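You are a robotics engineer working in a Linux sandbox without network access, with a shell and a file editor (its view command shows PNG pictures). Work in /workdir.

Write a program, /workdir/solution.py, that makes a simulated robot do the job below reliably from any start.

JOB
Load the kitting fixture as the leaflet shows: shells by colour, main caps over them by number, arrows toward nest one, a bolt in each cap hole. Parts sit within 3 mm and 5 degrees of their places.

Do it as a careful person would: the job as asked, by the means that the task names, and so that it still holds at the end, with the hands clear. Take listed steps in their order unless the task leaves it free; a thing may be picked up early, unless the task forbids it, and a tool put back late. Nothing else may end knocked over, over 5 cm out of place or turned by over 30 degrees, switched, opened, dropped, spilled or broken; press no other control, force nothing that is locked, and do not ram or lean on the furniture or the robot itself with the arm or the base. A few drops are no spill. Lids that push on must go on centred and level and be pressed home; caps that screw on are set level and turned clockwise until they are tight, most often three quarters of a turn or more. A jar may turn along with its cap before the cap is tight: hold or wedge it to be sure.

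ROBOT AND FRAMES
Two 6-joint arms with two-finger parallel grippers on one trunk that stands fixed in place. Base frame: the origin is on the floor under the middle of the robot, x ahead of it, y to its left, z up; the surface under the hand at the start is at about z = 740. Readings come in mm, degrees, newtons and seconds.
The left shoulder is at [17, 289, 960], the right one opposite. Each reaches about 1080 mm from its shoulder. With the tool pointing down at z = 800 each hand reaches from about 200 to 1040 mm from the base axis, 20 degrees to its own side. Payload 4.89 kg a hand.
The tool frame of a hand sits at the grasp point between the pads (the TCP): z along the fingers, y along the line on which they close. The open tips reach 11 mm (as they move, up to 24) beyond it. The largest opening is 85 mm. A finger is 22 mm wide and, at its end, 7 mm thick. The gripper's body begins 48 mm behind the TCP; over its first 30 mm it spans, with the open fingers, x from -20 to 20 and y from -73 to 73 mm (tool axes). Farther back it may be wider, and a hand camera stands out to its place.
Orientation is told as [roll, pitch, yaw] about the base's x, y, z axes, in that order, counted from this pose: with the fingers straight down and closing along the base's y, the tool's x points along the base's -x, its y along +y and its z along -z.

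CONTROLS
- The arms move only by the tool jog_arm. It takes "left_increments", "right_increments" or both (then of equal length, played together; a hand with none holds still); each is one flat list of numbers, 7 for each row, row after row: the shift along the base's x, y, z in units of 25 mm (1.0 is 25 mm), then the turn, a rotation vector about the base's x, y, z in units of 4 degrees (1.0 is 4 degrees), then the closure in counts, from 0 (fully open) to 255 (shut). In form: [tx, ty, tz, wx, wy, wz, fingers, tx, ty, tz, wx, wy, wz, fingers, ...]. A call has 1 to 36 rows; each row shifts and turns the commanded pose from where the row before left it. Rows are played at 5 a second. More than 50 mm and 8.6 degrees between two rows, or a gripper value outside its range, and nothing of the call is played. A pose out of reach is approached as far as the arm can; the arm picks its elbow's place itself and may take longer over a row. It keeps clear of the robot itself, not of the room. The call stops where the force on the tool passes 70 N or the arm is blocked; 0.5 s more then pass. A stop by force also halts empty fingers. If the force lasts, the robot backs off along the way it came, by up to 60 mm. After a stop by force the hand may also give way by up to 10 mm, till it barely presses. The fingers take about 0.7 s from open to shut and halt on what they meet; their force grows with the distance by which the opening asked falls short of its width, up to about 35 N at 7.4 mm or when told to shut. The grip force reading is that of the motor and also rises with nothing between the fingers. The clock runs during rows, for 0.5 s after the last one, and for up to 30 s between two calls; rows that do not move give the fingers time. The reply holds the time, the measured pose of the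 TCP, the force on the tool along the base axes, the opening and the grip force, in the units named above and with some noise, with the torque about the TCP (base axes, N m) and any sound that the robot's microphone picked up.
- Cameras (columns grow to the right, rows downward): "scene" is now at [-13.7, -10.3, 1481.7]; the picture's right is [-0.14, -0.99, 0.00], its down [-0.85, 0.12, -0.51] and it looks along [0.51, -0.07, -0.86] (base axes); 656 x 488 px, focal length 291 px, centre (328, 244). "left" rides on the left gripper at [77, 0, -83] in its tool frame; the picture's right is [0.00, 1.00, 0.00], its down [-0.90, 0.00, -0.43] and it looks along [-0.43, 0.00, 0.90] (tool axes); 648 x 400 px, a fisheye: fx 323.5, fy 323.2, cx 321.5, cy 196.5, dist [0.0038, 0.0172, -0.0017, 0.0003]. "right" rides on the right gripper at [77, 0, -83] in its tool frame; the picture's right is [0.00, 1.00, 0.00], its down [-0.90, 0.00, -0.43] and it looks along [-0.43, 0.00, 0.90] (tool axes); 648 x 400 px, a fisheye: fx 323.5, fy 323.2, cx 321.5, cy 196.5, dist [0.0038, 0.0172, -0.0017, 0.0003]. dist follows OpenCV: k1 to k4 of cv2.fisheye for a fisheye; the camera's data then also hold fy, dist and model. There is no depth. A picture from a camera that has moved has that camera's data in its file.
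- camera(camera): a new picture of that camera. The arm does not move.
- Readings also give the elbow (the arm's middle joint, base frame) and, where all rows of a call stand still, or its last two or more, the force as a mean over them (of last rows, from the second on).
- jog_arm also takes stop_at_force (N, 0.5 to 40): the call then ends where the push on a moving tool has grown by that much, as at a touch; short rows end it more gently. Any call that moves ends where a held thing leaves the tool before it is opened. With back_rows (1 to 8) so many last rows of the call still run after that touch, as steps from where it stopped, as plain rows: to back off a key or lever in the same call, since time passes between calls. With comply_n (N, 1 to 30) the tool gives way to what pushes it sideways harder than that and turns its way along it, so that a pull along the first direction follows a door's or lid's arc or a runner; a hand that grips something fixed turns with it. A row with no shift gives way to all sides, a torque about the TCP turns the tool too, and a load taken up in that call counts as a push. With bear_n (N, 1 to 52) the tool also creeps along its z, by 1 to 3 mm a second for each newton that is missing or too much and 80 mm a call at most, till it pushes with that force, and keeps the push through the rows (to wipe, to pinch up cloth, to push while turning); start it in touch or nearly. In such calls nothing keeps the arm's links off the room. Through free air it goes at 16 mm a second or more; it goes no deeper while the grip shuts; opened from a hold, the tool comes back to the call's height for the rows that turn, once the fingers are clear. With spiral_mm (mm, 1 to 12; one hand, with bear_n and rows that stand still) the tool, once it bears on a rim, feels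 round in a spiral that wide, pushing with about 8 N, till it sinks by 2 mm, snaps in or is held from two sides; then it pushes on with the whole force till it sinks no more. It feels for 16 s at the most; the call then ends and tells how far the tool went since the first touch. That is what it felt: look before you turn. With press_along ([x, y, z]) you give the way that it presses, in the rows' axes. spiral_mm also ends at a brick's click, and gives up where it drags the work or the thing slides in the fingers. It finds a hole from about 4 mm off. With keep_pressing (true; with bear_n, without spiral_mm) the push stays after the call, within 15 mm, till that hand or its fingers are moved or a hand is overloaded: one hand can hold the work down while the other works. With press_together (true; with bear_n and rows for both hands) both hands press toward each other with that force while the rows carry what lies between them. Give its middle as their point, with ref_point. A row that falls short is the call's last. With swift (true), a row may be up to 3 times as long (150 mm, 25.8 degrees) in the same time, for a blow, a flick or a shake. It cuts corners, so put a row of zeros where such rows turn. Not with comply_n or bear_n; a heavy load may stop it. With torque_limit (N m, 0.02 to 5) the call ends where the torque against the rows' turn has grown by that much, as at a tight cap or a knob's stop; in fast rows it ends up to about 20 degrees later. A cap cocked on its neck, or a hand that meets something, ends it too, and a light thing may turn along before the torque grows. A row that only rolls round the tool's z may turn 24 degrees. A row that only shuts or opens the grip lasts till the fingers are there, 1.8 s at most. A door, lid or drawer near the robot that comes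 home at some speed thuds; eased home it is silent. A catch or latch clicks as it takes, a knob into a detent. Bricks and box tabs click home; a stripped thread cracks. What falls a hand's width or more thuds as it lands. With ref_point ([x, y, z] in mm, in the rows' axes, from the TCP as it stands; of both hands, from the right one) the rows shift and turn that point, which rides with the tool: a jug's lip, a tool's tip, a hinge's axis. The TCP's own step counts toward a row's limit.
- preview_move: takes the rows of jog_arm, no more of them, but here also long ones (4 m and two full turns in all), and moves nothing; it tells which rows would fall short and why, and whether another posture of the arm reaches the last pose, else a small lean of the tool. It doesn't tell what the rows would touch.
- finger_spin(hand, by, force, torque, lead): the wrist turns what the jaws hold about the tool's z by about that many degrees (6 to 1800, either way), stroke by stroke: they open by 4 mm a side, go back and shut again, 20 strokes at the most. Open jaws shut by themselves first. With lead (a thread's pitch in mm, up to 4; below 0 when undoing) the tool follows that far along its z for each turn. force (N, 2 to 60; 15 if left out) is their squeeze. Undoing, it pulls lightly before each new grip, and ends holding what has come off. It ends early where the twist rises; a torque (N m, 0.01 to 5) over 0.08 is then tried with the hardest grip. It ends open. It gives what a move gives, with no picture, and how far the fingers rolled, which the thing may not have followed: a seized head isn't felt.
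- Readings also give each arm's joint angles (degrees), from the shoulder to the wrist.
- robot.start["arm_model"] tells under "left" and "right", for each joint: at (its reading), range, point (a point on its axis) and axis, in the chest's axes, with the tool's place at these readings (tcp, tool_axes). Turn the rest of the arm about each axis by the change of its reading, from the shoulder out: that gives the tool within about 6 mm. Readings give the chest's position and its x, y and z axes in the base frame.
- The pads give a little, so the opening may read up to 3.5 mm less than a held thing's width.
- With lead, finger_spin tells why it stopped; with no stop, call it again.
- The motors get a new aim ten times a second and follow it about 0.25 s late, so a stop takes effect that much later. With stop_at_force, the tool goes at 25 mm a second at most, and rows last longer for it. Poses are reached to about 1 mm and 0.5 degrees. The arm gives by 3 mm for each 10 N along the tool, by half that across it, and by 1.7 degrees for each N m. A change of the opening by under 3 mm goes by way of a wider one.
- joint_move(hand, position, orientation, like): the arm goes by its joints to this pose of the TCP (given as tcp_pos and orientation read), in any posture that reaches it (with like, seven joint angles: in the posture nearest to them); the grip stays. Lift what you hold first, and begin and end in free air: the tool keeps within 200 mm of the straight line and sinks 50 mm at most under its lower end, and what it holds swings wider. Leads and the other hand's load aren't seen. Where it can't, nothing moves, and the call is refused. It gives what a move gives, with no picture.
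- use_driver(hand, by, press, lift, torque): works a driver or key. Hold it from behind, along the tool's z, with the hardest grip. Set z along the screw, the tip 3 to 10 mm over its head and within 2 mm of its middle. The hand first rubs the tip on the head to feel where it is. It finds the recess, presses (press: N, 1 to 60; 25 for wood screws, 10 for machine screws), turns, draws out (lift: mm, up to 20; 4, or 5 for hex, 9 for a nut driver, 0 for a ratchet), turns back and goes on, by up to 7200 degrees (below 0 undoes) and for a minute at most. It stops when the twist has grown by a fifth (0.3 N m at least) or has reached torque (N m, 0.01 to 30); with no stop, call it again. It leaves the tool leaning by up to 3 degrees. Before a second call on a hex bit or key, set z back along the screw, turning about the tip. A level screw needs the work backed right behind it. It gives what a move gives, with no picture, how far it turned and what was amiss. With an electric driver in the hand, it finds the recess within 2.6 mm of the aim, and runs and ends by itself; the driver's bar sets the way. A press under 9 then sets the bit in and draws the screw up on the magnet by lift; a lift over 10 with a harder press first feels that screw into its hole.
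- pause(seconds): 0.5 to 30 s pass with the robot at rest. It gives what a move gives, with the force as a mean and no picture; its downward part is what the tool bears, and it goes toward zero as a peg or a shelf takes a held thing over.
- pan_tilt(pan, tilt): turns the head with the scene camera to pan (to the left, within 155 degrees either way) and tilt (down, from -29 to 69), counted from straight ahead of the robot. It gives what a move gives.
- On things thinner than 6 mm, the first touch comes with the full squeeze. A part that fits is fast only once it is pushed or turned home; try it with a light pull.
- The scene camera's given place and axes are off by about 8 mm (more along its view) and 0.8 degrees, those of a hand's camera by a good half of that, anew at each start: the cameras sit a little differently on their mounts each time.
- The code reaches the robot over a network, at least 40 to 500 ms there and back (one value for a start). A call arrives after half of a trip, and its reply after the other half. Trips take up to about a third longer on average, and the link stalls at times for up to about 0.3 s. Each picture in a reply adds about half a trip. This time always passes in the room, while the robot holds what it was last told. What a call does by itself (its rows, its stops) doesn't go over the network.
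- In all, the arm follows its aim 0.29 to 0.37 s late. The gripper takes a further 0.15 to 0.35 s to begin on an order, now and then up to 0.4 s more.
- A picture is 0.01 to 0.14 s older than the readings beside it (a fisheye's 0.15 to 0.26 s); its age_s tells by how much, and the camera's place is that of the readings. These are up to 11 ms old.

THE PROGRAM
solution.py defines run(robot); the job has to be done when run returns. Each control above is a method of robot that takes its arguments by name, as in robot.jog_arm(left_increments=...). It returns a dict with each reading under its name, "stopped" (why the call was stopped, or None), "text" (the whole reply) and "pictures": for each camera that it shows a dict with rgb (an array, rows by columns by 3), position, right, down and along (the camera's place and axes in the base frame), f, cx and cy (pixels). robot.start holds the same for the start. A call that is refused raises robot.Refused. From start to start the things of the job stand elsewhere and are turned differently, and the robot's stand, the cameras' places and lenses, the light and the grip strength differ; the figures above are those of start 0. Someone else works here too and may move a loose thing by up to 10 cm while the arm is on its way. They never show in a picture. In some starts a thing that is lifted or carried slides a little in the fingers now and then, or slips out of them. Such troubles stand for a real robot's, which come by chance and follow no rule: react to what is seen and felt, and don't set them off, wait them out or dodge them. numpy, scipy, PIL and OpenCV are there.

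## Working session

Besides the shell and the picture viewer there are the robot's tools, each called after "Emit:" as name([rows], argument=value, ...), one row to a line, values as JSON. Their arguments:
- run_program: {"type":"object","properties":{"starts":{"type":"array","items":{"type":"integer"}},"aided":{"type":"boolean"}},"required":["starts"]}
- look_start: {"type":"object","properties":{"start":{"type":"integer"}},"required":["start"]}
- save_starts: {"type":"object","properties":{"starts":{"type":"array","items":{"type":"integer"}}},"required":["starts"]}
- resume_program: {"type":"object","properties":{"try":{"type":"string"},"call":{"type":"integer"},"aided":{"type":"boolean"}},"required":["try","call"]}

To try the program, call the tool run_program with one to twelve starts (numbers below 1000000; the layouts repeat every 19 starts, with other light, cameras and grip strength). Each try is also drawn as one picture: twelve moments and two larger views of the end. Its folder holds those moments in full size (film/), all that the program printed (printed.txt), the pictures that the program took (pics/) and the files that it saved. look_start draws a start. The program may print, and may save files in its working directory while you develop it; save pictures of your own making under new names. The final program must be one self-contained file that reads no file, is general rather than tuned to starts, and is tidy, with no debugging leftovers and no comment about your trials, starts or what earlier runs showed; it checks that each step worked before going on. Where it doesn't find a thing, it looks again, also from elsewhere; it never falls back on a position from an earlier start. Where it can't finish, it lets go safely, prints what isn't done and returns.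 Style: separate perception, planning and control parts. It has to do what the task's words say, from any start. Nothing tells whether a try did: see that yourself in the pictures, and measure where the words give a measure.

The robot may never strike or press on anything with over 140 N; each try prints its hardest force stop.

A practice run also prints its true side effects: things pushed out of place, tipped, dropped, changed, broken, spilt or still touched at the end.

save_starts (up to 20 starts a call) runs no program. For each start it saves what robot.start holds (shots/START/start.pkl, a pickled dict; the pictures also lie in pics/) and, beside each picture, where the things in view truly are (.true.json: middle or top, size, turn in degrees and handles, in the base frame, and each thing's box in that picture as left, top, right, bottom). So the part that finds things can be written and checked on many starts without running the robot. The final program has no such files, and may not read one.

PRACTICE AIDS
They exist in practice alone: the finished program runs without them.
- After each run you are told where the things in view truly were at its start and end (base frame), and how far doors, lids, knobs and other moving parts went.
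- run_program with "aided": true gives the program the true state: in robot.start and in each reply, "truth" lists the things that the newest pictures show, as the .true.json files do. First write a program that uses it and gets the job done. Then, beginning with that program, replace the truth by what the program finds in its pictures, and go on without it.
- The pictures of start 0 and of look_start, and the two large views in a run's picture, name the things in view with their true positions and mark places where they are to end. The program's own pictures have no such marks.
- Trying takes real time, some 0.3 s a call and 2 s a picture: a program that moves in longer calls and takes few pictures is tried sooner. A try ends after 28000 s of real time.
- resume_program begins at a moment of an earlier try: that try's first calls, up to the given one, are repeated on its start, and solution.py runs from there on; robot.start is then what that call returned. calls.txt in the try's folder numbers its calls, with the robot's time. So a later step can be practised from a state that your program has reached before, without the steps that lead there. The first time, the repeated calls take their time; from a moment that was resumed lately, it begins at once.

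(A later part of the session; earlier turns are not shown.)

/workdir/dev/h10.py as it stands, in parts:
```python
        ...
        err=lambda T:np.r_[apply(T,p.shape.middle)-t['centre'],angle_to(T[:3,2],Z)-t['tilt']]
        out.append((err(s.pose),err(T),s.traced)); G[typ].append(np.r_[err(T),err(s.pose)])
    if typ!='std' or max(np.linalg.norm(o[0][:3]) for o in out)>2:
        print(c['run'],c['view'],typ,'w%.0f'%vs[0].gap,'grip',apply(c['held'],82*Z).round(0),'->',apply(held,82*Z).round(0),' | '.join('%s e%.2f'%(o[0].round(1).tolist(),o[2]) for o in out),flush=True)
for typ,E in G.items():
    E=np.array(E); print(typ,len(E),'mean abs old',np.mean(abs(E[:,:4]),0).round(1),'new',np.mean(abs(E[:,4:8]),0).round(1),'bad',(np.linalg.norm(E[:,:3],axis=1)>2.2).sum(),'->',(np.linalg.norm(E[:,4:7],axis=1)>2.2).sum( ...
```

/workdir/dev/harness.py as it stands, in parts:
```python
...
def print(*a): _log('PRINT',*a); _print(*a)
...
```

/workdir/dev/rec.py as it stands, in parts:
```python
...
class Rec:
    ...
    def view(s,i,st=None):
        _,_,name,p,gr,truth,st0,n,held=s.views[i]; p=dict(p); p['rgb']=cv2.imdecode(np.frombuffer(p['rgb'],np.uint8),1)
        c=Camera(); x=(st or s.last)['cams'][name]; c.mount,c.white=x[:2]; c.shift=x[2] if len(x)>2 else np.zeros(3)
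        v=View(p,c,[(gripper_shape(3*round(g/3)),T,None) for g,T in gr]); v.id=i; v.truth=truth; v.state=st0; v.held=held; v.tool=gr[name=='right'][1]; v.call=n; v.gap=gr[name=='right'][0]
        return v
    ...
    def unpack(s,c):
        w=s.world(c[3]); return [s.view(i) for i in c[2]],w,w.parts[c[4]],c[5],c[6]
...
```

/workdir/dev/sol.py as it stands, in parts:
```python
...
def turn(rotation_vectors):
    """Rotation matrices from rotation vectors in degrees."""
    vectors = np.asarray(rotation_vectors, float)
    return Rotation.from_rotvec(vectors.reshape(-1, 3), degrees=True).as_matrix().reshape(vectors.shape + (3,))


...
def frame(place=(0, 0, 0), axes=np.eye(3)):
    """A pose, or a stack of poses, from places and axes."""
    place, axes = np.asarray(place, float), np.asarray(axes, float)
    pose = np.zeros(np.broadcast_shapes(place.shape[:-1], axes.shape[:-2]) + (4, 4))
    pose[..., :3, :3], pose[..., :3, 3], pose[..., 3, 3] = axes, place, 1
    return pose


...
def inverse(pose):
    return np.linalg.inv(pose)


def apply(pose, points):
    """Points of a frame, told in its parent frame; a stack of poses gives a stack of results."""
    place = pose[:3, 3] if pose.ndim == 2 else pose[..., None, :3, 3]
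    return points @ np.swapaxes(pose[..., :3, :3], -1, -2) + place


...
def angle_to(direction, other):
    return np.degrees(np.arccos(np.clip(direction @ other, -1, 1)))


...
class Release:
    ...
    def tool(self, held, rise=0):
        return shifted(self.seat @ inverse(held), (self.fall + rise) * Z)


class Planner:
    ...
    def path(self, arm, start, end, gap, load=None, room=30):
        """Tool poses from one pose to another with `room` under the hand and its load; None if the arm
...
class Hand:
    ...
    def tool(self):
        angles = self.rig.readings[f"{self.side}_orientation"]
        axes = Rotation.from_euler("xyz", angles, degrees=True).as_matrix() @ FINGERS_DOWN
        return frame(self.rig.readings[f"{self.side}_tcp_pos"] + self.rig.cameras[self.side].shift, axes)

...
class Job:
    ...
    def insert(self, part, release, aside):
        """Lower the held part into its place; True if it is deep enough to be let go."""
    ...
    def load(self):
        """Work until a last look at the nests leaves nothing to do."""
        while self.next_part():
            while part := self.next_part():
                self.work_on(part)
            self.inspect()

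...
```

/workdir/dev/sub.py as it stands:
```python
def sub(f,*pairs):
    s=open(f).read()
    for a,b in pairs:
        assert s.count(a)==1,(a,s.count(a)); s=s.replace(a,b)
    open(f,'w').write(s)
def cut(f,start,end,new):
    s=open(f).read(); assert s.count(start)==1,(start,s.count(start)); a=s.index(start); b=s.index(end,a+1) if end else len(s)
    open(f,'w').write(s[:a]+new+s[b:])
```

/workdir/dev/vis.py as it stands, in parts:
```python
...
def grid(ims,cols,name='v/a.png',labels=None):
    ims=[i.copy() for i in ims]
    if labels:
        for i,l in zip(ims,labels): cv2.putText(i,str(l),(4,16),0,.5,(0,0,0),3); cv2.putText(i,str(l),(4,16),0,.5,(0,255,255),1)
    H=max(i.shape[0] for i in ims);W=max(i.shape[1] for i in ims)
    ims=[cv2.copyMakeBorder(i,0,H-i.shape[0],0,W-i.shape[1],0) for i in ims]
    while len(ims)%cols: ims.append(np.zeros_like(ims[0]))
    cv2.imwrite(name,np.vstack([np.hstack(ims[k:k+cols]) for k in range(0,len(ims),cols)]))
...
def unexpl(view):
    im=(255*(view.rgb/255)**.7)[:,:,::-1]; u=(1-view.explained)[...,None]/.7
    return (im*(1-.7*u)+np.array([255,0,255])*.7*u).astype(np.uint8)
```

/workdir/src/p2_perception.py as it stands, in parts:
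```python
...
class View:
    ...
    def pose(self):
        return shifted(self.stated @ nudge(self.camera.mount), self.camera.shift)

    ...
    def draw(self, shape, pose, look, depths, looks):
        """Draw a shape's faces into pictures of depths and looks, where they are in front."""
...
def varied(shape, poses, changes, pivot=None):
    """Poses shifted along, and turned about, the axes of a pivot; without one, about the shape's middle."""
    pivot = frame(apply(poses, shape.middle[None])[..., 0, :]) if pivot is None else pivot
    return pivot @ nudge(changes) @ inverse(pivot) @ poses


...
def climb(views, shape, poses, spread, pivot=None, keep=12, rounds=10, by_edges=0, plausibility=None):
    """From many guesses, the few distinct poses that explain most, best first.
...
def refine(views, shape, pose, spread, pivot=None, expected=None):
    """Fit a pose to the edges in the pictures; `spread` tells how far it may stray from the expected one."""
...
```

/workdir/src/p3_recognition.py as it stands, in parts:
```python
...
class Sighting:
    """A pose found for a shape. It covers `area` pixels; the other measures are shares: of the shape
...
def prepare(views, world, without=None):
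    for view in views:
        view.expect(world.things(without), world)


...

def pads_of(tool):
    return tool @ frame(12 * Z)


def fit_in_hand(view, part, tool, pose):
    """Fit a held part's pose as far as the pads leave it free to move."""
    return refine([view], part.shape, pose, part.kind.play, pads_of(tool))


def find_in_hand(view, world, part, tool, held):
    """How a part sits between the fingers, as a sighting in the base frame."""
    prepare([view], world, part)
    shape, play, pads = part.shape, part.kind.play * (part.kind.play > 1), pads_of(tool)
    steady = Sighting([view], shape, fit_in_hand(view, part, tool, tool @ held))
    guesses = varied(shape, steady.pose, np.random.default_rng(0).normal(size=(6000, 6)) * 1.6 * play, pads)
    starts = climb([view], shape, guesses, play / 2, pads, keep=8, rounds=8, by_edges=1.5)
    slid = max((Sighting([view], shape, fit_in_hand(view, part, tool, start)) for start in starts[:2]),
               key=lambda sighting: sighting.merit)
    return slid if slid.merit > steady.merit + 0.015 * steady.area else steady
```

```bash
cd /workdir; export OMP_NUM_THREADS=1; python - <<'EOF'
import sys; sys.path.insert(0,'dev')
from sub import *
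cut('src/p3_recognition.py','def pads_of(',None,'''def pads_of(tool):
    """A pose between the pads, with its z along the line of sight of the hand's camera."""
    return tool @ frame(16 * Z, turn(-38 * Y))


def fit_in_hand(view, part, tool, pose):
    """Fit a held part's pose as far as the pads leave it free to move."""
    return refine([view], part.shape, pose, part.kind.play, pads_of(tool))


def find_in_hand(view, world, part, tool, held):
    """How a part sits between the fingers, as a sighting in the base frame.

    One picture tells little of its distance, so that is kept unless the part has clearly slid.
    """
    prepare([view], world, part)
    shape, play, pads = part.shape, part.kind.play * (part.kind.play > 1), pads_of(tool)
    steady = Sighting([view], shape, refine([view], shape, tool @ held, part.kind.play * (1, 1, 0, 1, 1, 1), pads))
    slides = np.random.default_rng(0).normal(size=(12000, 6)) * 1.7 * play
    slides[::2, :3] += 9 * -Z @ pads[:3, :3] * (1, 0, 1)
    starts = climb([view], shape, varied(shape, tool @ held, slides, pads), play / 2, pads, 20, 12, by_edges=1.5)

    def merit(sighting):
        return sighting.adds * sighting.area / (steady.area + 1) + 0.5 * sighting.traced

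    slid = max((Sighting([view], shape, fit_in_hand(view, part, tool, start)) for start in starts), key=merit)
    return slid if merit(slid) > merit(steady) + MARGIN else steady
MARGIN=0.04
''')
EOF
python dev/build.py; tail -n 1 /tmp/kfull.txt; for i in 0 1; do python dev/h10.py $i/2 bolt side,std 3 > /tmp/h$i.txt 2>&1 & done; wait; cat /tmp/h0.txt /tmp/h1.txt
```

```text
204 015_start22 bolt 60 367 None []
014_start7 132 std w20 grip [ 1.  0. 12.] -> [-2.  1. 21.] [1.4, 0.1, -1.3, -0.3] e0.74 | [2.2, 1.1, -1.9, -0.3] e0.73
015_start10 344 side w20 grip [-2.  0. 24.] -> [-6.  1. 28.] [6.6, -0.1, -2.4, 0.5] e0.89 | [7.4, -0.0, -1.8, 1.2] e0.89 | [7.7, -0.4, -2.0, 0.8] e0.90 | [7.6, 0.4, -1.5, 0.7] e0.89
015_start10 369 side w21 grip [-2.  0. 24.] -> [-3.  1. 24.] [1.7, -0.1, -0.7, -1.6] e0.87 | [3.0, 0.2, -0.2, -1.9] e0.87 | [2.9, 0.4, -0.1, -1.9] e0.87 | [3.5, 0.1, -0.3, -1.8] e0.86
015_start13 236 std w21 grip [-0. -0. 12.] -> [ 2. -1. 10.] [-1.6, -0.6, 2.3, -1.4] e0.66 | [-0.6, -0.4, 2.2, -1.7] e0.64
015_start13 254 side w10 grip [-26.  -0.   1.] -> [-29.  -0.   2.] [0.1, -0.8, 2.0, 3.7] e0.78
015_start13 272 side w15 grip [ 2.  0. 23.] -> [-2. -0. 32.] [1.7, 0.2, 0.1, 1.9] e0.84 | [2.7, -0.3, -0.1, -0.2] e0.81 | [2.7, -0.4, 0.5, 0.3] e0.76 | [2.5, -0.8, 0.0, 0.2] e0.80
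015_start13 298 side w10 grip [-20.  -0.   0.] -> [-20.  -1.  -0.] [0.1, -0.6, 0.9, -2.0] e0.77 | [-1.4, -1.3, -0.0, -3.9] e0.77 | [-1.4, -1.2, 0.3, -3.4] e0.72 | [-1.3, -0.8, 0.7, -2.7] e0.73
015_start13 326 side w15 grip [ 3.  0. 25.] -> [-0. -1. 32.] [3.1, -0.6, -1.5, 1.0] e0.83 | [2.8, -1.0, -0.0, -0.7] e0.81 | [3.1, -0.9, -0.1, 1.0] e0.83 | [3.2, -0.7, -0.3, 0.9] e0.84
015_start13 351 side w17 grip [ 3.  0. 24.] -> [-2. -0. 32.] [2.7, 0.0, -1.8, 1.5] e0.82 | [3.2, -0.6, -0.2, -0.7] e0.84 | [3.8, 0.1, -0.4, -0.5] e0.85 | [3.9, -0.6, -0.8, -0.8] e0.85
015_start13 376 side w15 grip [ 4. -0. 23.] -> [-2. -1. 34.] [2.9, 0.0, -1.5, 0.8] e0.83 | [3.7, -0.7, -0.8, -0.0] e0.84 | [3.2, -0.8, -0.3, -0.7] e0.85 | [3.1, -0.4, -0.4, -0.8] e0.84
015_start13 385 std w20 grip [-0. -0. 12.] -> [ 0. -0. 13.] [-0.2, -0.6, 0.3, -0.6] e0.71 | [2.4, -0.6, 0.4, -2.2] e0.61 | [1.8, -0.9, -0.1, -2.4] e0.61 | [-0.1, -0.4, -0.2, 0.3] e0.66
015_start22 313 side w15 grip [-4.  0. 26.] -> [-1.  0. 25.] [-0.1, 0.7, 1.9, -2.9] e0.86 | [-3.1, 0.2, 1.5, -1.9] e0.85
std 36 mean abs old [1.7 0.9 1.1 1.9] new [0.6 0.4 0.6 0.6] bad 5 -> 4
side 31 mean abs old [4.4 0.7 1.6 2.2] new [3.1 0.5 0.8 1.4] bad 26 -> 23
014_start8 98 side w9 grip [-36.   0.  -8.] -> [-43.  -1.  -4.] [-2.6, -1.8, 0.3, -7.6] e0.86 | [-3.0, -1.1, -0.9, 1.1] e0.83 | [-3.3, -1.6, -2.5, 4.5] e0.81 | [7.8, 1.4, 0.9, -7.9] e0.80
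015_start11 179 side w15 grip [ 4.  0. 25.] -> [ 2.  1. 30.] [-1.8, -0.4, 1.9, -1.8] e0.80 | [1.7, 0.2, 0.2, 0.3] e0.81
015_start11 189 std w17 grip [ 0. -0. 13.] -> [ 5.  0. 21.] [1.2, 0.2, -0.2, 0.5] e0.74 | [20.2, -10.1, 4.7, -25.9] e0.58
015_start11 245 side w15 grip [ 4.  0. 24.] -> [ 3.  0. 28.] [1.0, 0.5, 0.2, -1.3] e0.86 | [-0.0, 0.8, 0.6, 1.6] e0.79 | [-0.4, 0.6, 0.5, -0.7] e0.83 | [0.1, 0.3, 0.9, -1.6] e0.84
std 29 mean abs old [1.6 0.8 1.4 2.1] new [1.2 0.7 0.5 1.2] bad 2 -> 1
side 10 mean abs old [2.2 0.5 0.9 2.5] new [2.2 0.9 0.9 2.8] bad 3 -> 5
```

```bash
cd /workdir; export OMP_NUM_THREADS=1; cat > /tmp/a.py <<'EOF'
import sys; sys.path.insert(0,'dev')
from rec import *
cases=pickle.load(open('dev/inhand.pkl','rb')); ims=[]; r=Rec('015_start11'); held=None
for vid in (189,190):
    c=next(c for c in cases if c['run']==r.name and c['view']==vid)
    vs,w,part,args,T=r.unpack(r.calls[c['i']]); view=vs[0]; tool=args[0]; held=args[1] if held is None else held; t=c['truth']; print(t,view.gap)
    s=find_in_hand(view,w,part,tool,held); s0=Sighting(vs,part.shape,refine(vs,part.shape,tool@held,part.kind.play*(1,1,0,1,1,1),pads_of(tool)))
    for x in (s0,s):
        print(apply(x.pose,part.shape.middle),angle_to(x.pose[:3,2],Z),x.suits,x.adds,x.traced,x.area)
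        ims.append(vis.draw(view,[(part.shape,x.pose,(0,0,255))],None,2,gamma=.55)[130:730,500:780])
    ims.append(vis.draw(view,[],None,2,base=vis.unexpl(view))[130:730,500:780])
    held=inverse(tool)@s.pose
vis.grid(ims,6)
EOF
python /tmp/a.py
```

```text
{'name': 'flange bolt', 'centre': [531.0, -10.0, 798.0], 'size': [21.0, 21.0, 93.0], 'yaw': -39.0, 'tilt': 8, 'foot_top_z': [750.0, 846.0]} 17.2
[529.25  -3.51 813.67] 0.7182120648043299 0.6581461765573543 0.002986832451331196 0.20417786099717117 5262.154290192082
[532.25  -9.81 797.77] 8.485026033218324 0.9614305428184116 0.6069278929759975 0.744182959967421 4134.2413400238665
{'name': 'flange bolt', 'centre': [657.0, -44.0, 882.0], 'size': [21.0, 21.0, 93.0], 'yaw': -69.0, 'tilt': 33, 'foot_top_z': [835.0, 929.0]} 17.2
[661.34 -47.48 878.43] 25.885084360808833 0.9222913244240206 0.31322326588029764 0.40645242821382416 4146.752476416487
[677.21 -54.13 886.7 ] 7.059679101399877 0.98703740845559 0.4817676999200662 0.576849414551287 3907.1299628197967
```

View /workdir/v/a.png

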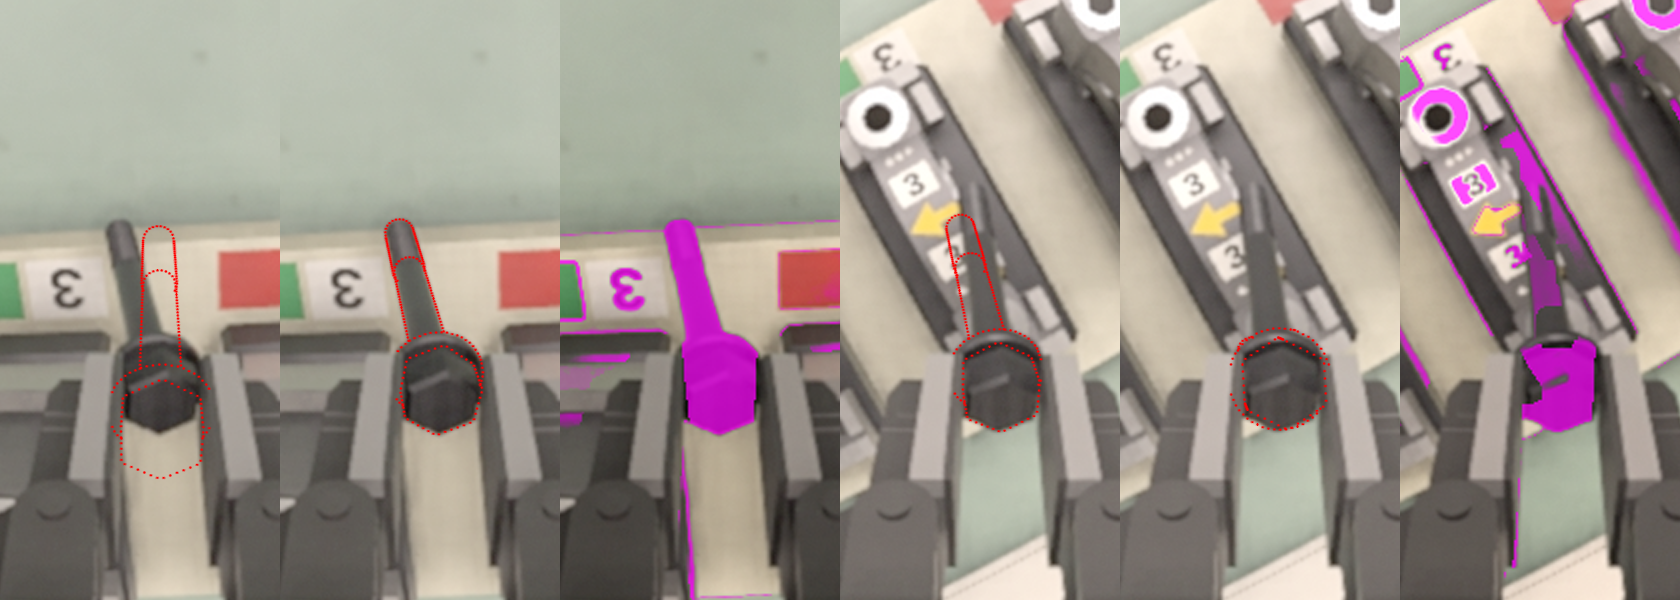

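```bash
cd /workdir; export OMP_NUM_THREADS=1; tail -n 1 /tmp/kfull.txt; sed -i "s/G\[typ\].append(np.r_\[err(T),err(s.pose)\])/G[typ].append(np.r_[err(T),err(s.pose),s.traced])/; s/'->',(np.linalg.norm(E\[:,4:7\],axis=1)>2.2).sum())/'->',(np.linalg.norm(E[:,4:7],axis=1)>2.2).sum(),'traced',np.percentile(E[:,8],(0,5,20,50)))/; s/for o in out)>2:/for o in out)>2 or min(o[2] for o in out)<.5 or moved>4:/; s/if typ!='std' or max/if max/" dev/h10.py; python dev/h10.py 0/1 cap side,std,end,cross,flat 2 > /tmp/h0.txt 2>&1 & python dev/h10.py 0/1 shell side,std,end,cross,flat 2 > /tmp/h1.txt 2>&1; wait; cut -c1-230 /tmp/h0.txt /tmp/h1.txt
```

```text
ok 195 of 229 cpu 748
014_start4 73 std w24 grip [  2.   0. -35.] -> [  1.  -1. -34.] [-1.6, -1.0, 2.2, 0.6] e0.61 | [-0.5, -0.7, 0.8, 0.5] e0.72
014_start6 63 std w24 grip [  0.  -0. -36.] -> [  2.   1. -35.] [-1.9, 0.4, 0.9, -0.6] e0.62 | [-1.4, 0.5, 1.3, 0.1] e0.65
014_start7 107 std w24 grip [  1.   0. -36.] -> [  2.   1. -36.] [-1.1, 0.3, 1.6, 0.7] e0.66 | [-1.3, 0.8, 1.4, 0.2] e0.68
014_start7 117 std w24 grip [  1.   0. -35.] -> [  1.   1. -35.] [-0.3, -1.3, 2.1, 0.7] e0.71 | [-1.0, 0.6, 2.2, 0.4] e0.69
014_start8 58 std w24 grip [  0.  -0. -37.] -> [ 25.  -0. -16.] [0.1, 0.2, 0.9, -0.1] e0.85
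014_start8 65 std w24 grip [ -0.  -0. -36.] -> [  0.  -1. -30.] [-0.4, -0.3, 1.2, 0.3] e0.67 | [0.5, -0.0, 0.5, 0.4] e0.75
014_start8 70 std w24 grip [  2.   0. -35.] -> [  1.  -0. -27.] [0.2, -0.8, 1.0, 0.6] e0.74 | [0.5, -0.3, 0.5, 0.3] e0.74
015_start10 181 std w24 grip [ -0.  -0. -26.] -> [-14.   0.   1.] [1.6, -1.4, -1.1, -0.1] e0.40
015_start10 263 flat w24 grip [39.  1. 85.] -> [24.  1. 96.] [3.7, 0.6, 4.6, -7.9] e0.47 | [6.9, -0.0, -0.7, -0.9] e0.40 | [0.0, -0.2, -2.3, -2.1] e0.46
015_start10 307 flat w24 grip [ 0.  0. 49.] -> [ 1.  1. 53.] [0.9, -0.5, -2.1, -1.2] e0.57 | [-0.9, -0.4, -2.6, 0.1] e0.63
015_start10 320 flat w24 grip [-16.   0.  83.] -> [-15.  -2.  83.] [-0.1, 0.3, 1.0, -1.6] e0.57 | [0.3, 1.1, 2.4, 1.6] e0.51
015_start10 325 end w24 grip [ 30.   0. -22.] -> [ 30.   1. -21.] [-0.7, -2.5, -2.0, 0.0] e0.87 | [-2.9, -0.5, -1.4, 0.5] e0.75
015_start11 130 cross w48 grip [-24. -58.  42.] -> [-26. -56.  47.] [2.1, -0.8, 0.3, -0.0] e0.74 | [-0.0, 0.7, -1.3, -0.2] e0.83
015_start11 136 side w24 grip [-27.  -0. -21.] -> [-27.   0. -20.] [-0.3, 0.7, -1.4, 1.0] e0.53 | [-0.6, -0.4, -1.1, -1.8] e0.50
015_start11 154 side w24 grip [-30.  -0. -21.] -> [-34.   0. -21.] [-0.3, -0.1, 0.9, -0.0] e0.36 | [2.3, 0.4, 2.4, 0.5] e0.60
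015_start11 159 std w24 grip [ -0.   0. -35.] -> [  5.  -0. -16.] [0.2, 0.6, 0.9, 0.5] e0.79 | [-1.3, -4.2, 3.0, -10.7] e0.46 | [-4.9, 0.9, 5.0, 2.4] e0.47 | [0.4, -0.3, 0.6, 0.2] e0.75
015_start11 166 std w24 grip [  0.   0. -35.] -> [ -3.   0. -20.] [0.6, 0.4, 0.6, 0.6] e0.75 | [0.6, 0.2, 0.5, 0.1] e0.78
015_start22 103 cross w31 grip [  1. -40.  14.] -> [  0. -39.  15.] [-0.4, -0.9, 0.7, 0.2] e0.37 | [-0.9, -0.2, 0.5, 2.1] e0.59
015_start22 108 cross w31 grip [ -1. -40.  14.] -> [ -1. -38.  14.] [0.2, -0.3, -0.4, 0.3] e0.37 | [0.2, 0.7, 0.2, 0.0] e0.51
015_start22 113 cross w31 grip [  1. -41.  13.] -> [ -1. -40.  13.] [-1.2, -1.6, 0.3, 0.4] e0.32 | [-0.5, -1.5, 1.0, 1.0] e0.32
015_start22 118 cross w31 grip [ -1. -40.  13.] -> [ -2. -40.  14.] [-0.2, -2.1, -0.5, -0.1] e0.35 | [0.4, -1.7, -0.8, 0.7] e0.34
015_start22 123 cross w31 grip [  1. -41.  15.] -> [ -1. -40.  15.] [0.1, -1.8, 0.2, 0.2] e0.35 | [0.4, -2.0, 0.3, 0.2] e0.35
015_start22 128 cross w31 grip [  0. -40.  14.] -> [  0. -41.  13.] [0.5, -1.8, 0.2, -1.0] e0.31 | [0.5, -1.6, -0.7, -0.9] e0.33
015_start22 133 cross w31 grip [  1. -40.  13.] -> [  1. -38.  13.] [-0.2, -0.4, 0.0, -0.1] e0.39 | [-0.2, 0.1, -0.3, -0.5] e0.53
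015_start22 138 cross w30 grip [  0. -41.  13.] -> [ -0. -41.  13.] [-0.2, -2.0, 0.3, -0.3] e0.36 | [0.0, -2.0, 0.3, -0.2] e0.37
015_start22 143 cross w31 grip [  0. -40.  13.] -> [ -0. -38.  13.] [-0.0, -0.9, 0.4, -0.0] e0.38 | [-0.3, 0.4, -0.2, -0.2] e0.52
015_start22 148 cross w31 grip [ -0. -41.  15.] -> [ -1. -40.  15.] [0.1, -1.3, -0.2, 0.6] e0.35 | [-0.0, -1.4, 0.1, 0.7] e0.35
015_start22 159 cross w31 grip [  0. -40.  12.] -> [ -1. -38.  13.] [0.5, -0.5, -0.5, 0.3] e0.35 | [-0.3, -0.1, -0.2, 0.5] e0.49
015_start22 164 cross w31 grip [  1. -41.  14.] -> [  1. -40.  13.] [-0.5, -2.1, 0.6, -0.7] e0.32 | [0.2, -2.1, 0.6, -0.5] e0.35
015_start22 169 cross w31 grip [  1. -41.  13.] -> [ -0. -41.  13.] [0.6, -1.5, -0.0, -0.1] e0.35 | [-0.4, -1.7, 0.3, -0.1] e0.37
015_start22 174 cross w31 grip [  1. -41.  15.] -> [ -1. -40.  15.] [-0.3, -2.3, 0.1, 0.2] e0.36 | [-0.1, -2.1, -0.4, 0.1] e0.35
015_start22 179 cross w31 grip [  1. -41.  12.] -> [ -0. -41.  12.] [-0.3, -2.1, -0.2, -0.3] e0.36 | [-0.4, -2.2, 0.1, 0.0] e0.35
015_start22 184 cross w31 grip [ -0. -41.  15.] -> [ -1. -40.  15.] [0.7, -2.0, -0.6, -0.7] e0.32 | [0.4, -1.8, -0.8, 0.3] e0.35
015_start22 189 cross w31 grip [  1. -41.  14.] -> [ -0. -41.  13.] [-0.5, -2.1, 0.1, -0.6] e0.36 | [-0.2, -1.6, 0.0, -0.8] e0.34
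015_start22 202 cross w31 grip [ 0. 41. 13.] -> [ 1. 40. 14.] [-0.5, 0.1, 1.2, 0.7] e0.49 | [-0.2, -0.1, 0.1, -0.4] e0.52
015_start22 282 cross w31 grip [ 1. 41. 14.] -> [ 1. 39. 14.] [-0.8, -0.2, 0.8, 0.1] e0.52 | [-0.2, -0.1, 0.8, -0.4] e0.50
015_start9 99 cross w31 grip [ -1. -40.  17.] -> [  1. -38.  16.] [-0.9, -0.6, -0.3, -1.0] e0.41 | [-0.8, 0.7, 0.7, 0.3] e0.39
015_start9 118 cross w48 grip [-23. -58.  42.] -> [-18. -57.  49.] [0.9, -1.5, 9.3, -0.5] e0.81 | [-0.6, -0.5, 0.1, -1.0] e0.91 | [-0.7, 0.2, 0.2, -0.9] e0.93
015_start9 130 side w24 grip [-31.   0. -24.] -> [-36.  -1. -10.] [0.1, -1.2, 1.4, -2.1] e0.64 | [-1.2, -0.1, 2.5, 1.3] e0.64 | [-6.3, 0.5, -5.6, 10.5] e0.72
015_start9 142 side w24 grip [-30.  -0. -24.] -> [-33.  -0.  -6.] [-6.9, 0.6, -6.6, 7.5] e0.51
std 50 mean abs old [1.4 0.8 1.9 0.7] new [0.6 0.6 0.9 0.6] bad 17 -> 6 traced [0.4  0.53 0.66 0.71]
cross 81 mean abs old [0.4 0.7 0.6 0.5] new [0.4 0.8 0.6 0.4] bad 4 -> 6 traced [0.31 0.32 0.35 0.51]
end 6 mean abs old [0.8 0.9 0.5 0.3] new [0.8 1.  0.9 0.4] bad 1 -> 2 traced [0.71 0.72 0.75 0.8 ]
flat 7 mean abs old [1.7 0.8 2.2 1.7] new [1.8 0.5 2.2 2.2] bad 6 -> 6 traced [0.4  0.42 0.46 0.51]
side 8 mean abs old [1.7 0.3 2.  3. ] new [2.2 0.5 2.7 3.1] bad 6 -> 4 traced [0.36 0.41 0.5  0.57]
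014_start8 33 std w19 grip [  3.   0. -50.] -> [  3.  -1. -49.] [-0.3, -0.3, 2.0, 0.1] e0.81 | [-0.8, -0.4, 1.6, -0.7] e0.97
014_start8 43 std w19 grip [  1.   0. -48.] -> [  1.  -1. -48.] [-0.5, 0.1, 2.0, 0.6] e0.74 | [-0.5, -1.3, 1.3, 0.5] e0.95
015_start11 52 std w19 grip [  3.   0. -47.] -> [  9.   1. -37.] [0.3, 1.0, 1.0, 1.0] e0.80
015_start11 61 std w19 grip [  0.   0. -40.] -> [  1.   1. -40.] [-0.3, 0.7, 1.4, 0.3] e0.88 | [-0.6, 1.2, 1.7, -0.4] e0.95
015_start13 49 std w18 grip [  1.  -0. -48.] -> [  1.  -1. -48.] [-1.5, -0.1, 1.5, 0.3] e0.70 | [-1.5, -1.0, 1.5, -0.2] e0.90
015_start13 63 std w19 grip [  2.   0. -48.] -> [  2.  -1. -48.] [-1.5, 0.3, 1.3, 0.3] e0.64
015_start13 72 std w19 grip [-20.  -0. -41.] -> [-21.  -2. -41.] [-1.5, -0.3, 3.3, 6.9] e0.81 | [-1.8, -1.6, 2.3, -5.1] e0.72
015_start13 83 std w19 grip [  7.   0. -36.] -> [  6.  -0. -36.] [-1.0, -0.6, 2.1, -0.4] e0.92 | [-1.5, -0.5, 2.4, -0.2] e0.88
015_start15 33 std w19 grip [  2.   0. -47.] -> [  2.   0. -47.] [-0.8, 0.2, 2.0, 0.7] e0.75
015_start16 33 std w19 grip [  2.  -0. -47.] -> [  2.  -1. -47.] [-1.2, 0.7, 1.9, 0.3] e0.69
015_start16 42 end w53 grip [60.  0. 60.] -> [80.  1. 36.] [-2.2, 1.9, 3.1, 1.2] e0.72 | [1.4, 0.4, 18.7, -19.7] e0.44 | [-2.6, 1.3, 17.9, -19.1] e0.46
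015_start16 54 end w53 grip [ 58.  -0. -39.] -> [ 62.   1. -41.] [-0.3, -0.1, 0.3, -2.1] e0.93 | [-0.8, -0.3, 0.6, 2.0] e0.91
015_start16 78 std w18 grip [  2.   0. -47.] -> [  2.  -0. -47.] [-0.6, -0.2, 1.7, 1.1] e0.69 | [-1.1, -0.1, 2.0, 0.3] e0.84
015_start18 42 std w19 grip [ -6.   0. -36.] -> [ -6.   1. -36.] [-1.7, 1.0, 1.4, 0.3] e0.98 | [-0.9, 0.4, 1.0, -0.5] e0.98
015_start18 52 std w19 grip [  1.   0. -46.] -> [  2.  -0. -46.] [-0.4, 1.0, 1.9, 0.7] e0.76
015_start18 61 end w53 grip [56. -0. 69.] -> [57. -0. 70.] [-1.5, 1.1, 1.1, -0.8] e0.73 | [-0.3, 0.3, 1.1, -1.2] e0.87
015_start9 28 std w19 grip [  2.   0. -47.] -> [  3.   0. -47.] [-0.8, 0.5, 1.1, 1.7] e0.94 | [-1.7, 0.6, 0.8, -0.3] e0.96
015_start9 38 std w19 grip [  1.  -0. -47.] -> [  2.   0. -47.] [-1.4, 0.0, 1.7, 1.2] e0.75 | [-1.1, 0.3, 0.7, 0.8] e0.92
std 64 mean abs old [0.6 0.5 1.  1. ] new [0.7 0.5 1.3 0.9] bad 5 -> 8 traced [0.64 0.7  0.75 0.84]
end 7 mean abs old [1.3 0.6 2.3 7. ] new [1.3 0.8 6.1 6.6] bad 3 -> 3 traced [0.44 0.44 0.52 0.73]
```

```bash
cd /workdir; grep -n "out of reach" runs/015_start16/log.txt | head -5; n=$(grep -n "out of reach" runs/015_start16/log.txt | head -1 | cut -d: -f1); sed -n "$((n-14)),$((n+12))p" runs/015_start16/log.txt | cut -c1-330; cat runs/01[45]*/log.txt | grep "preview:" | sed 's/.*preview://; s/[0-9.-]\+/N/g' | cut -c1-150 | sort | uniq -c | sort -rn | head; cat runs/01[45]*/log.txt | grep -c "out of reach"
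```

```text
219:1102.1    !call 484 jog_arm  None ['left hand out of reach, approached as far as the arm can'] [296.5, -103.3, 807.8] F [0.4, -0.5, 0.8] gap 44.9
220:1103.5 PRINT cap 5: the left arm stopped: out of reach
221:1103.5    !call 485 jog_arm  None ['left hand out of reach, approached as far as the arm can'] [296.5, -103.3, 807.6] F [-1.2, 0.5, -0.3] gap 44.9
249:1104.7    !call 510 jog_arm  None ['left hand out of reach, approached as far as the arm can'] [296.5, -103.3, 807.7] F [-0.1, -0.4, -0.2] gap 44.9
250:1125.0    !call 512 jog_arm  None ['left hand out of reach, approached as far as the arm can'] [296.5, -103.3, 807.6] F [0.0, 0.1, -0.2] gap 84.8
1064.2    track cap 5 [120] [249.8 -97.2 795.9 126.7  -1.2 126.7] s0.94 a0.63 e0.64 n5857 d [-0.2  0.2 -0.  -0.  -0.  -0.1]  0.1s
1064.2    read_cap [120]  [0.0, 0.0, 0.0, 0.0, 0.0]
1066.7    settle [ 0.1 -0.2  0.4]
1071.2    feel [ 0.1  0.7 -0.9] F [0.6, -1.0, 0.4]
1071.2    track cap 5 [121] [251.6 -97.1 795.9 126.7  -1.2 126.7] s0.94 a0.47 e0.50 n29775 d [ 1.8  0.1 -0.   0.   0.  -0. ]  0.1s
1075.0    close 24 24.0 misreading [-1.7  0.   0.2 -0.   0.2  0. ] 33.6 call 469
1075.0    preview: left hand would fall short: row 5 (row 5: the arm would meet the robot's body; short by 11.0 mm and 2.0 degrees; no clear posture reaches the last pose from here; it does with the tool turned by [-7.0, 11.0, -8.0] degrees about th
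1075.0    release [-184.2  -48.7    0.    -0.    -0.  -150. ] tool [ 296.9 -101.4  783.8   45.2   30. ] fall 0.0 n 41 2.2s
1079.9    find_in_hand cap 5 [122] [251.5 -97.2 822.2 126.9  -1.2 126.5] s0.96 a0.36 e0.58 n28770 slide [0.5 0.  0.3 0.1 0.1 0. ]  0.2s
1079.9    preview: left hand would fall short: row 5 (row 5: the arm would meet the robot's body; short by 15.0 mm and 0.0 degrees; no clear posture reaches the last pose from here; it does with the tool turned by [-7.0, 11.0, -8.0] degrees about th
1079.9    release [-184.2  -48.7    0.    -0.    -0.  -150. ] tool [ 297.1 -101.3  784.4   45.3   30. ] fall 0.0 n 41 1.7s
1089.3    find_in_hand cap 5 [123] [ 302.8  -97.7  785.1   -0.3   -0.3 -150.2] s0.99 a0.38 e0.60 n28747 slide [-0.9  0.   0.2  0.2  0.4 -0.1]  0.3s
1096.7    settle [0.5 0.4 0.3]
1098.7    feel [ 0.2 -0.6  2.6] F [1.0, 2.6, 4.4]
1102.1    !call 484 jog_arm  None ['left hand out of reach, approached as far as the arm can'] [296.5, -103.3, 807.8] F [0.4, -0.5, 0.8] gap 44.9
1103.5 PRINT cap 5: the left arm stopped: out of reach
1103.5    !call 485 jog_arm  None ['left hand out of reach, approached as far as the arm can'] [296.5, -103.3, 807.6] F [-1.2, 0.5, -0.3] gap 44.9
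1104.7    preview: left hand would fall short: row 1 (row 1: the arm would meet the other arm; short by 58.0 mm and 0.0 degrees; another posture of the arm reaches the last pose)
1104.7    preview: left hand would fall short: row 1 (row 1: the arm would meet the other arm; short by 58.0 mm and 0.0 degrees; another posture of the arm reaches the last pose)
1104.7    preview: left hand would fall short: row 1 (row 1: the arm would meet the other arm; short by 60.0 mm and 0.0 degrees; another posture of the arm reaches the last pose)
1104.7    preview: left hand would fall short: row 1 (row 1: the arm would meet the other arm; short by 60.0 mm and 0.0 degrees; another posture of the arm reaches the last pose)
1104.7    preview: left hand would fall short: row 1 (row 1: the arm would meet the other arm; short by 60.0 mm and 0.0 degrees; another posture of the arm reaches the last pose)
1104.7    preview: left hand would fall short: row 1 (row 1: the arm would meet the other arm; short by 60.0 mm and 0.0 degrees; another posture of the arm reaches the last pose)
1104.7    preview: left hand would fall short: row 1 (row 1: the arm would meet the other arm; short by 58.0 mm and 0.0 degrees; another posture of the arm reaches the last pose)
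1104.7    preview: left hand would fall short: row 1 (row 1: the arm would meet the other arm; short by 58.0 mm and 0.0 degrees; another posture of the arm reaches the last pose)
1104.7    preview: left hand would fall short: row 1 (row 1: the arm would meet the other arm; short by 58.0 mm and 0.0 degrees; another posture of the arm reaches the last pose)
1104.7    preview: left hand would fall short: row 1 (row 1: the arm would meet the other arm; short by 58.0 mm and 0.0 degrees; another posture of the arm reaches the last pose)
    164  right hand would fall short: row N, N, N, N, N (row N: the arm would meet the other arm; short by N mm and N degrees; no clear posture reaches the la
    145  left hand would fall short: row N, N, N (row N: the arm would meet the other arm; short by N mm and N degrees; no clear posture reaches the last pose
    136  right hand would fall short: row N, N, N (row N: the arm would meet the other arm; short by N mm and N degrees; no clear posture reaches the last pos
     64  left hand would fall short: row N, N (row N: the arm would meet the other arm; short by N mm and N degrees; no clear posture reaches the last pose fr
     24  left hand would fall short: row N (row N: the arm would meet the other arm; short by N mm and N degrees; another posture of the arm reaches the last 
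     17  right hand would fall short: row N, N (row N: the arm would meet the other arm; short by N mm and N degrees; another posture of the arm reaches the l
     16  right hand would fall short: row N, N, N, N, N, N (row N: the arm would meet the other arm; short by N mm and N degrees; no clear posture reaches the
     16  left hand would fall short: row N, N, N, N (row N: the arm would meet the other arm; short by N mm and N degrees; no clear posture reaches the last p
     12  right hand would fall short: row N, N, N, N (row N: the arm would meet the other arm; short by N mm and N degrees; another posture of the arm reaches
      6  right hand would fall short: row N, N, N, N, N (row N: the arm would meet the other arm; short by N mm and N degrees; another posture of the arm reac
198
```

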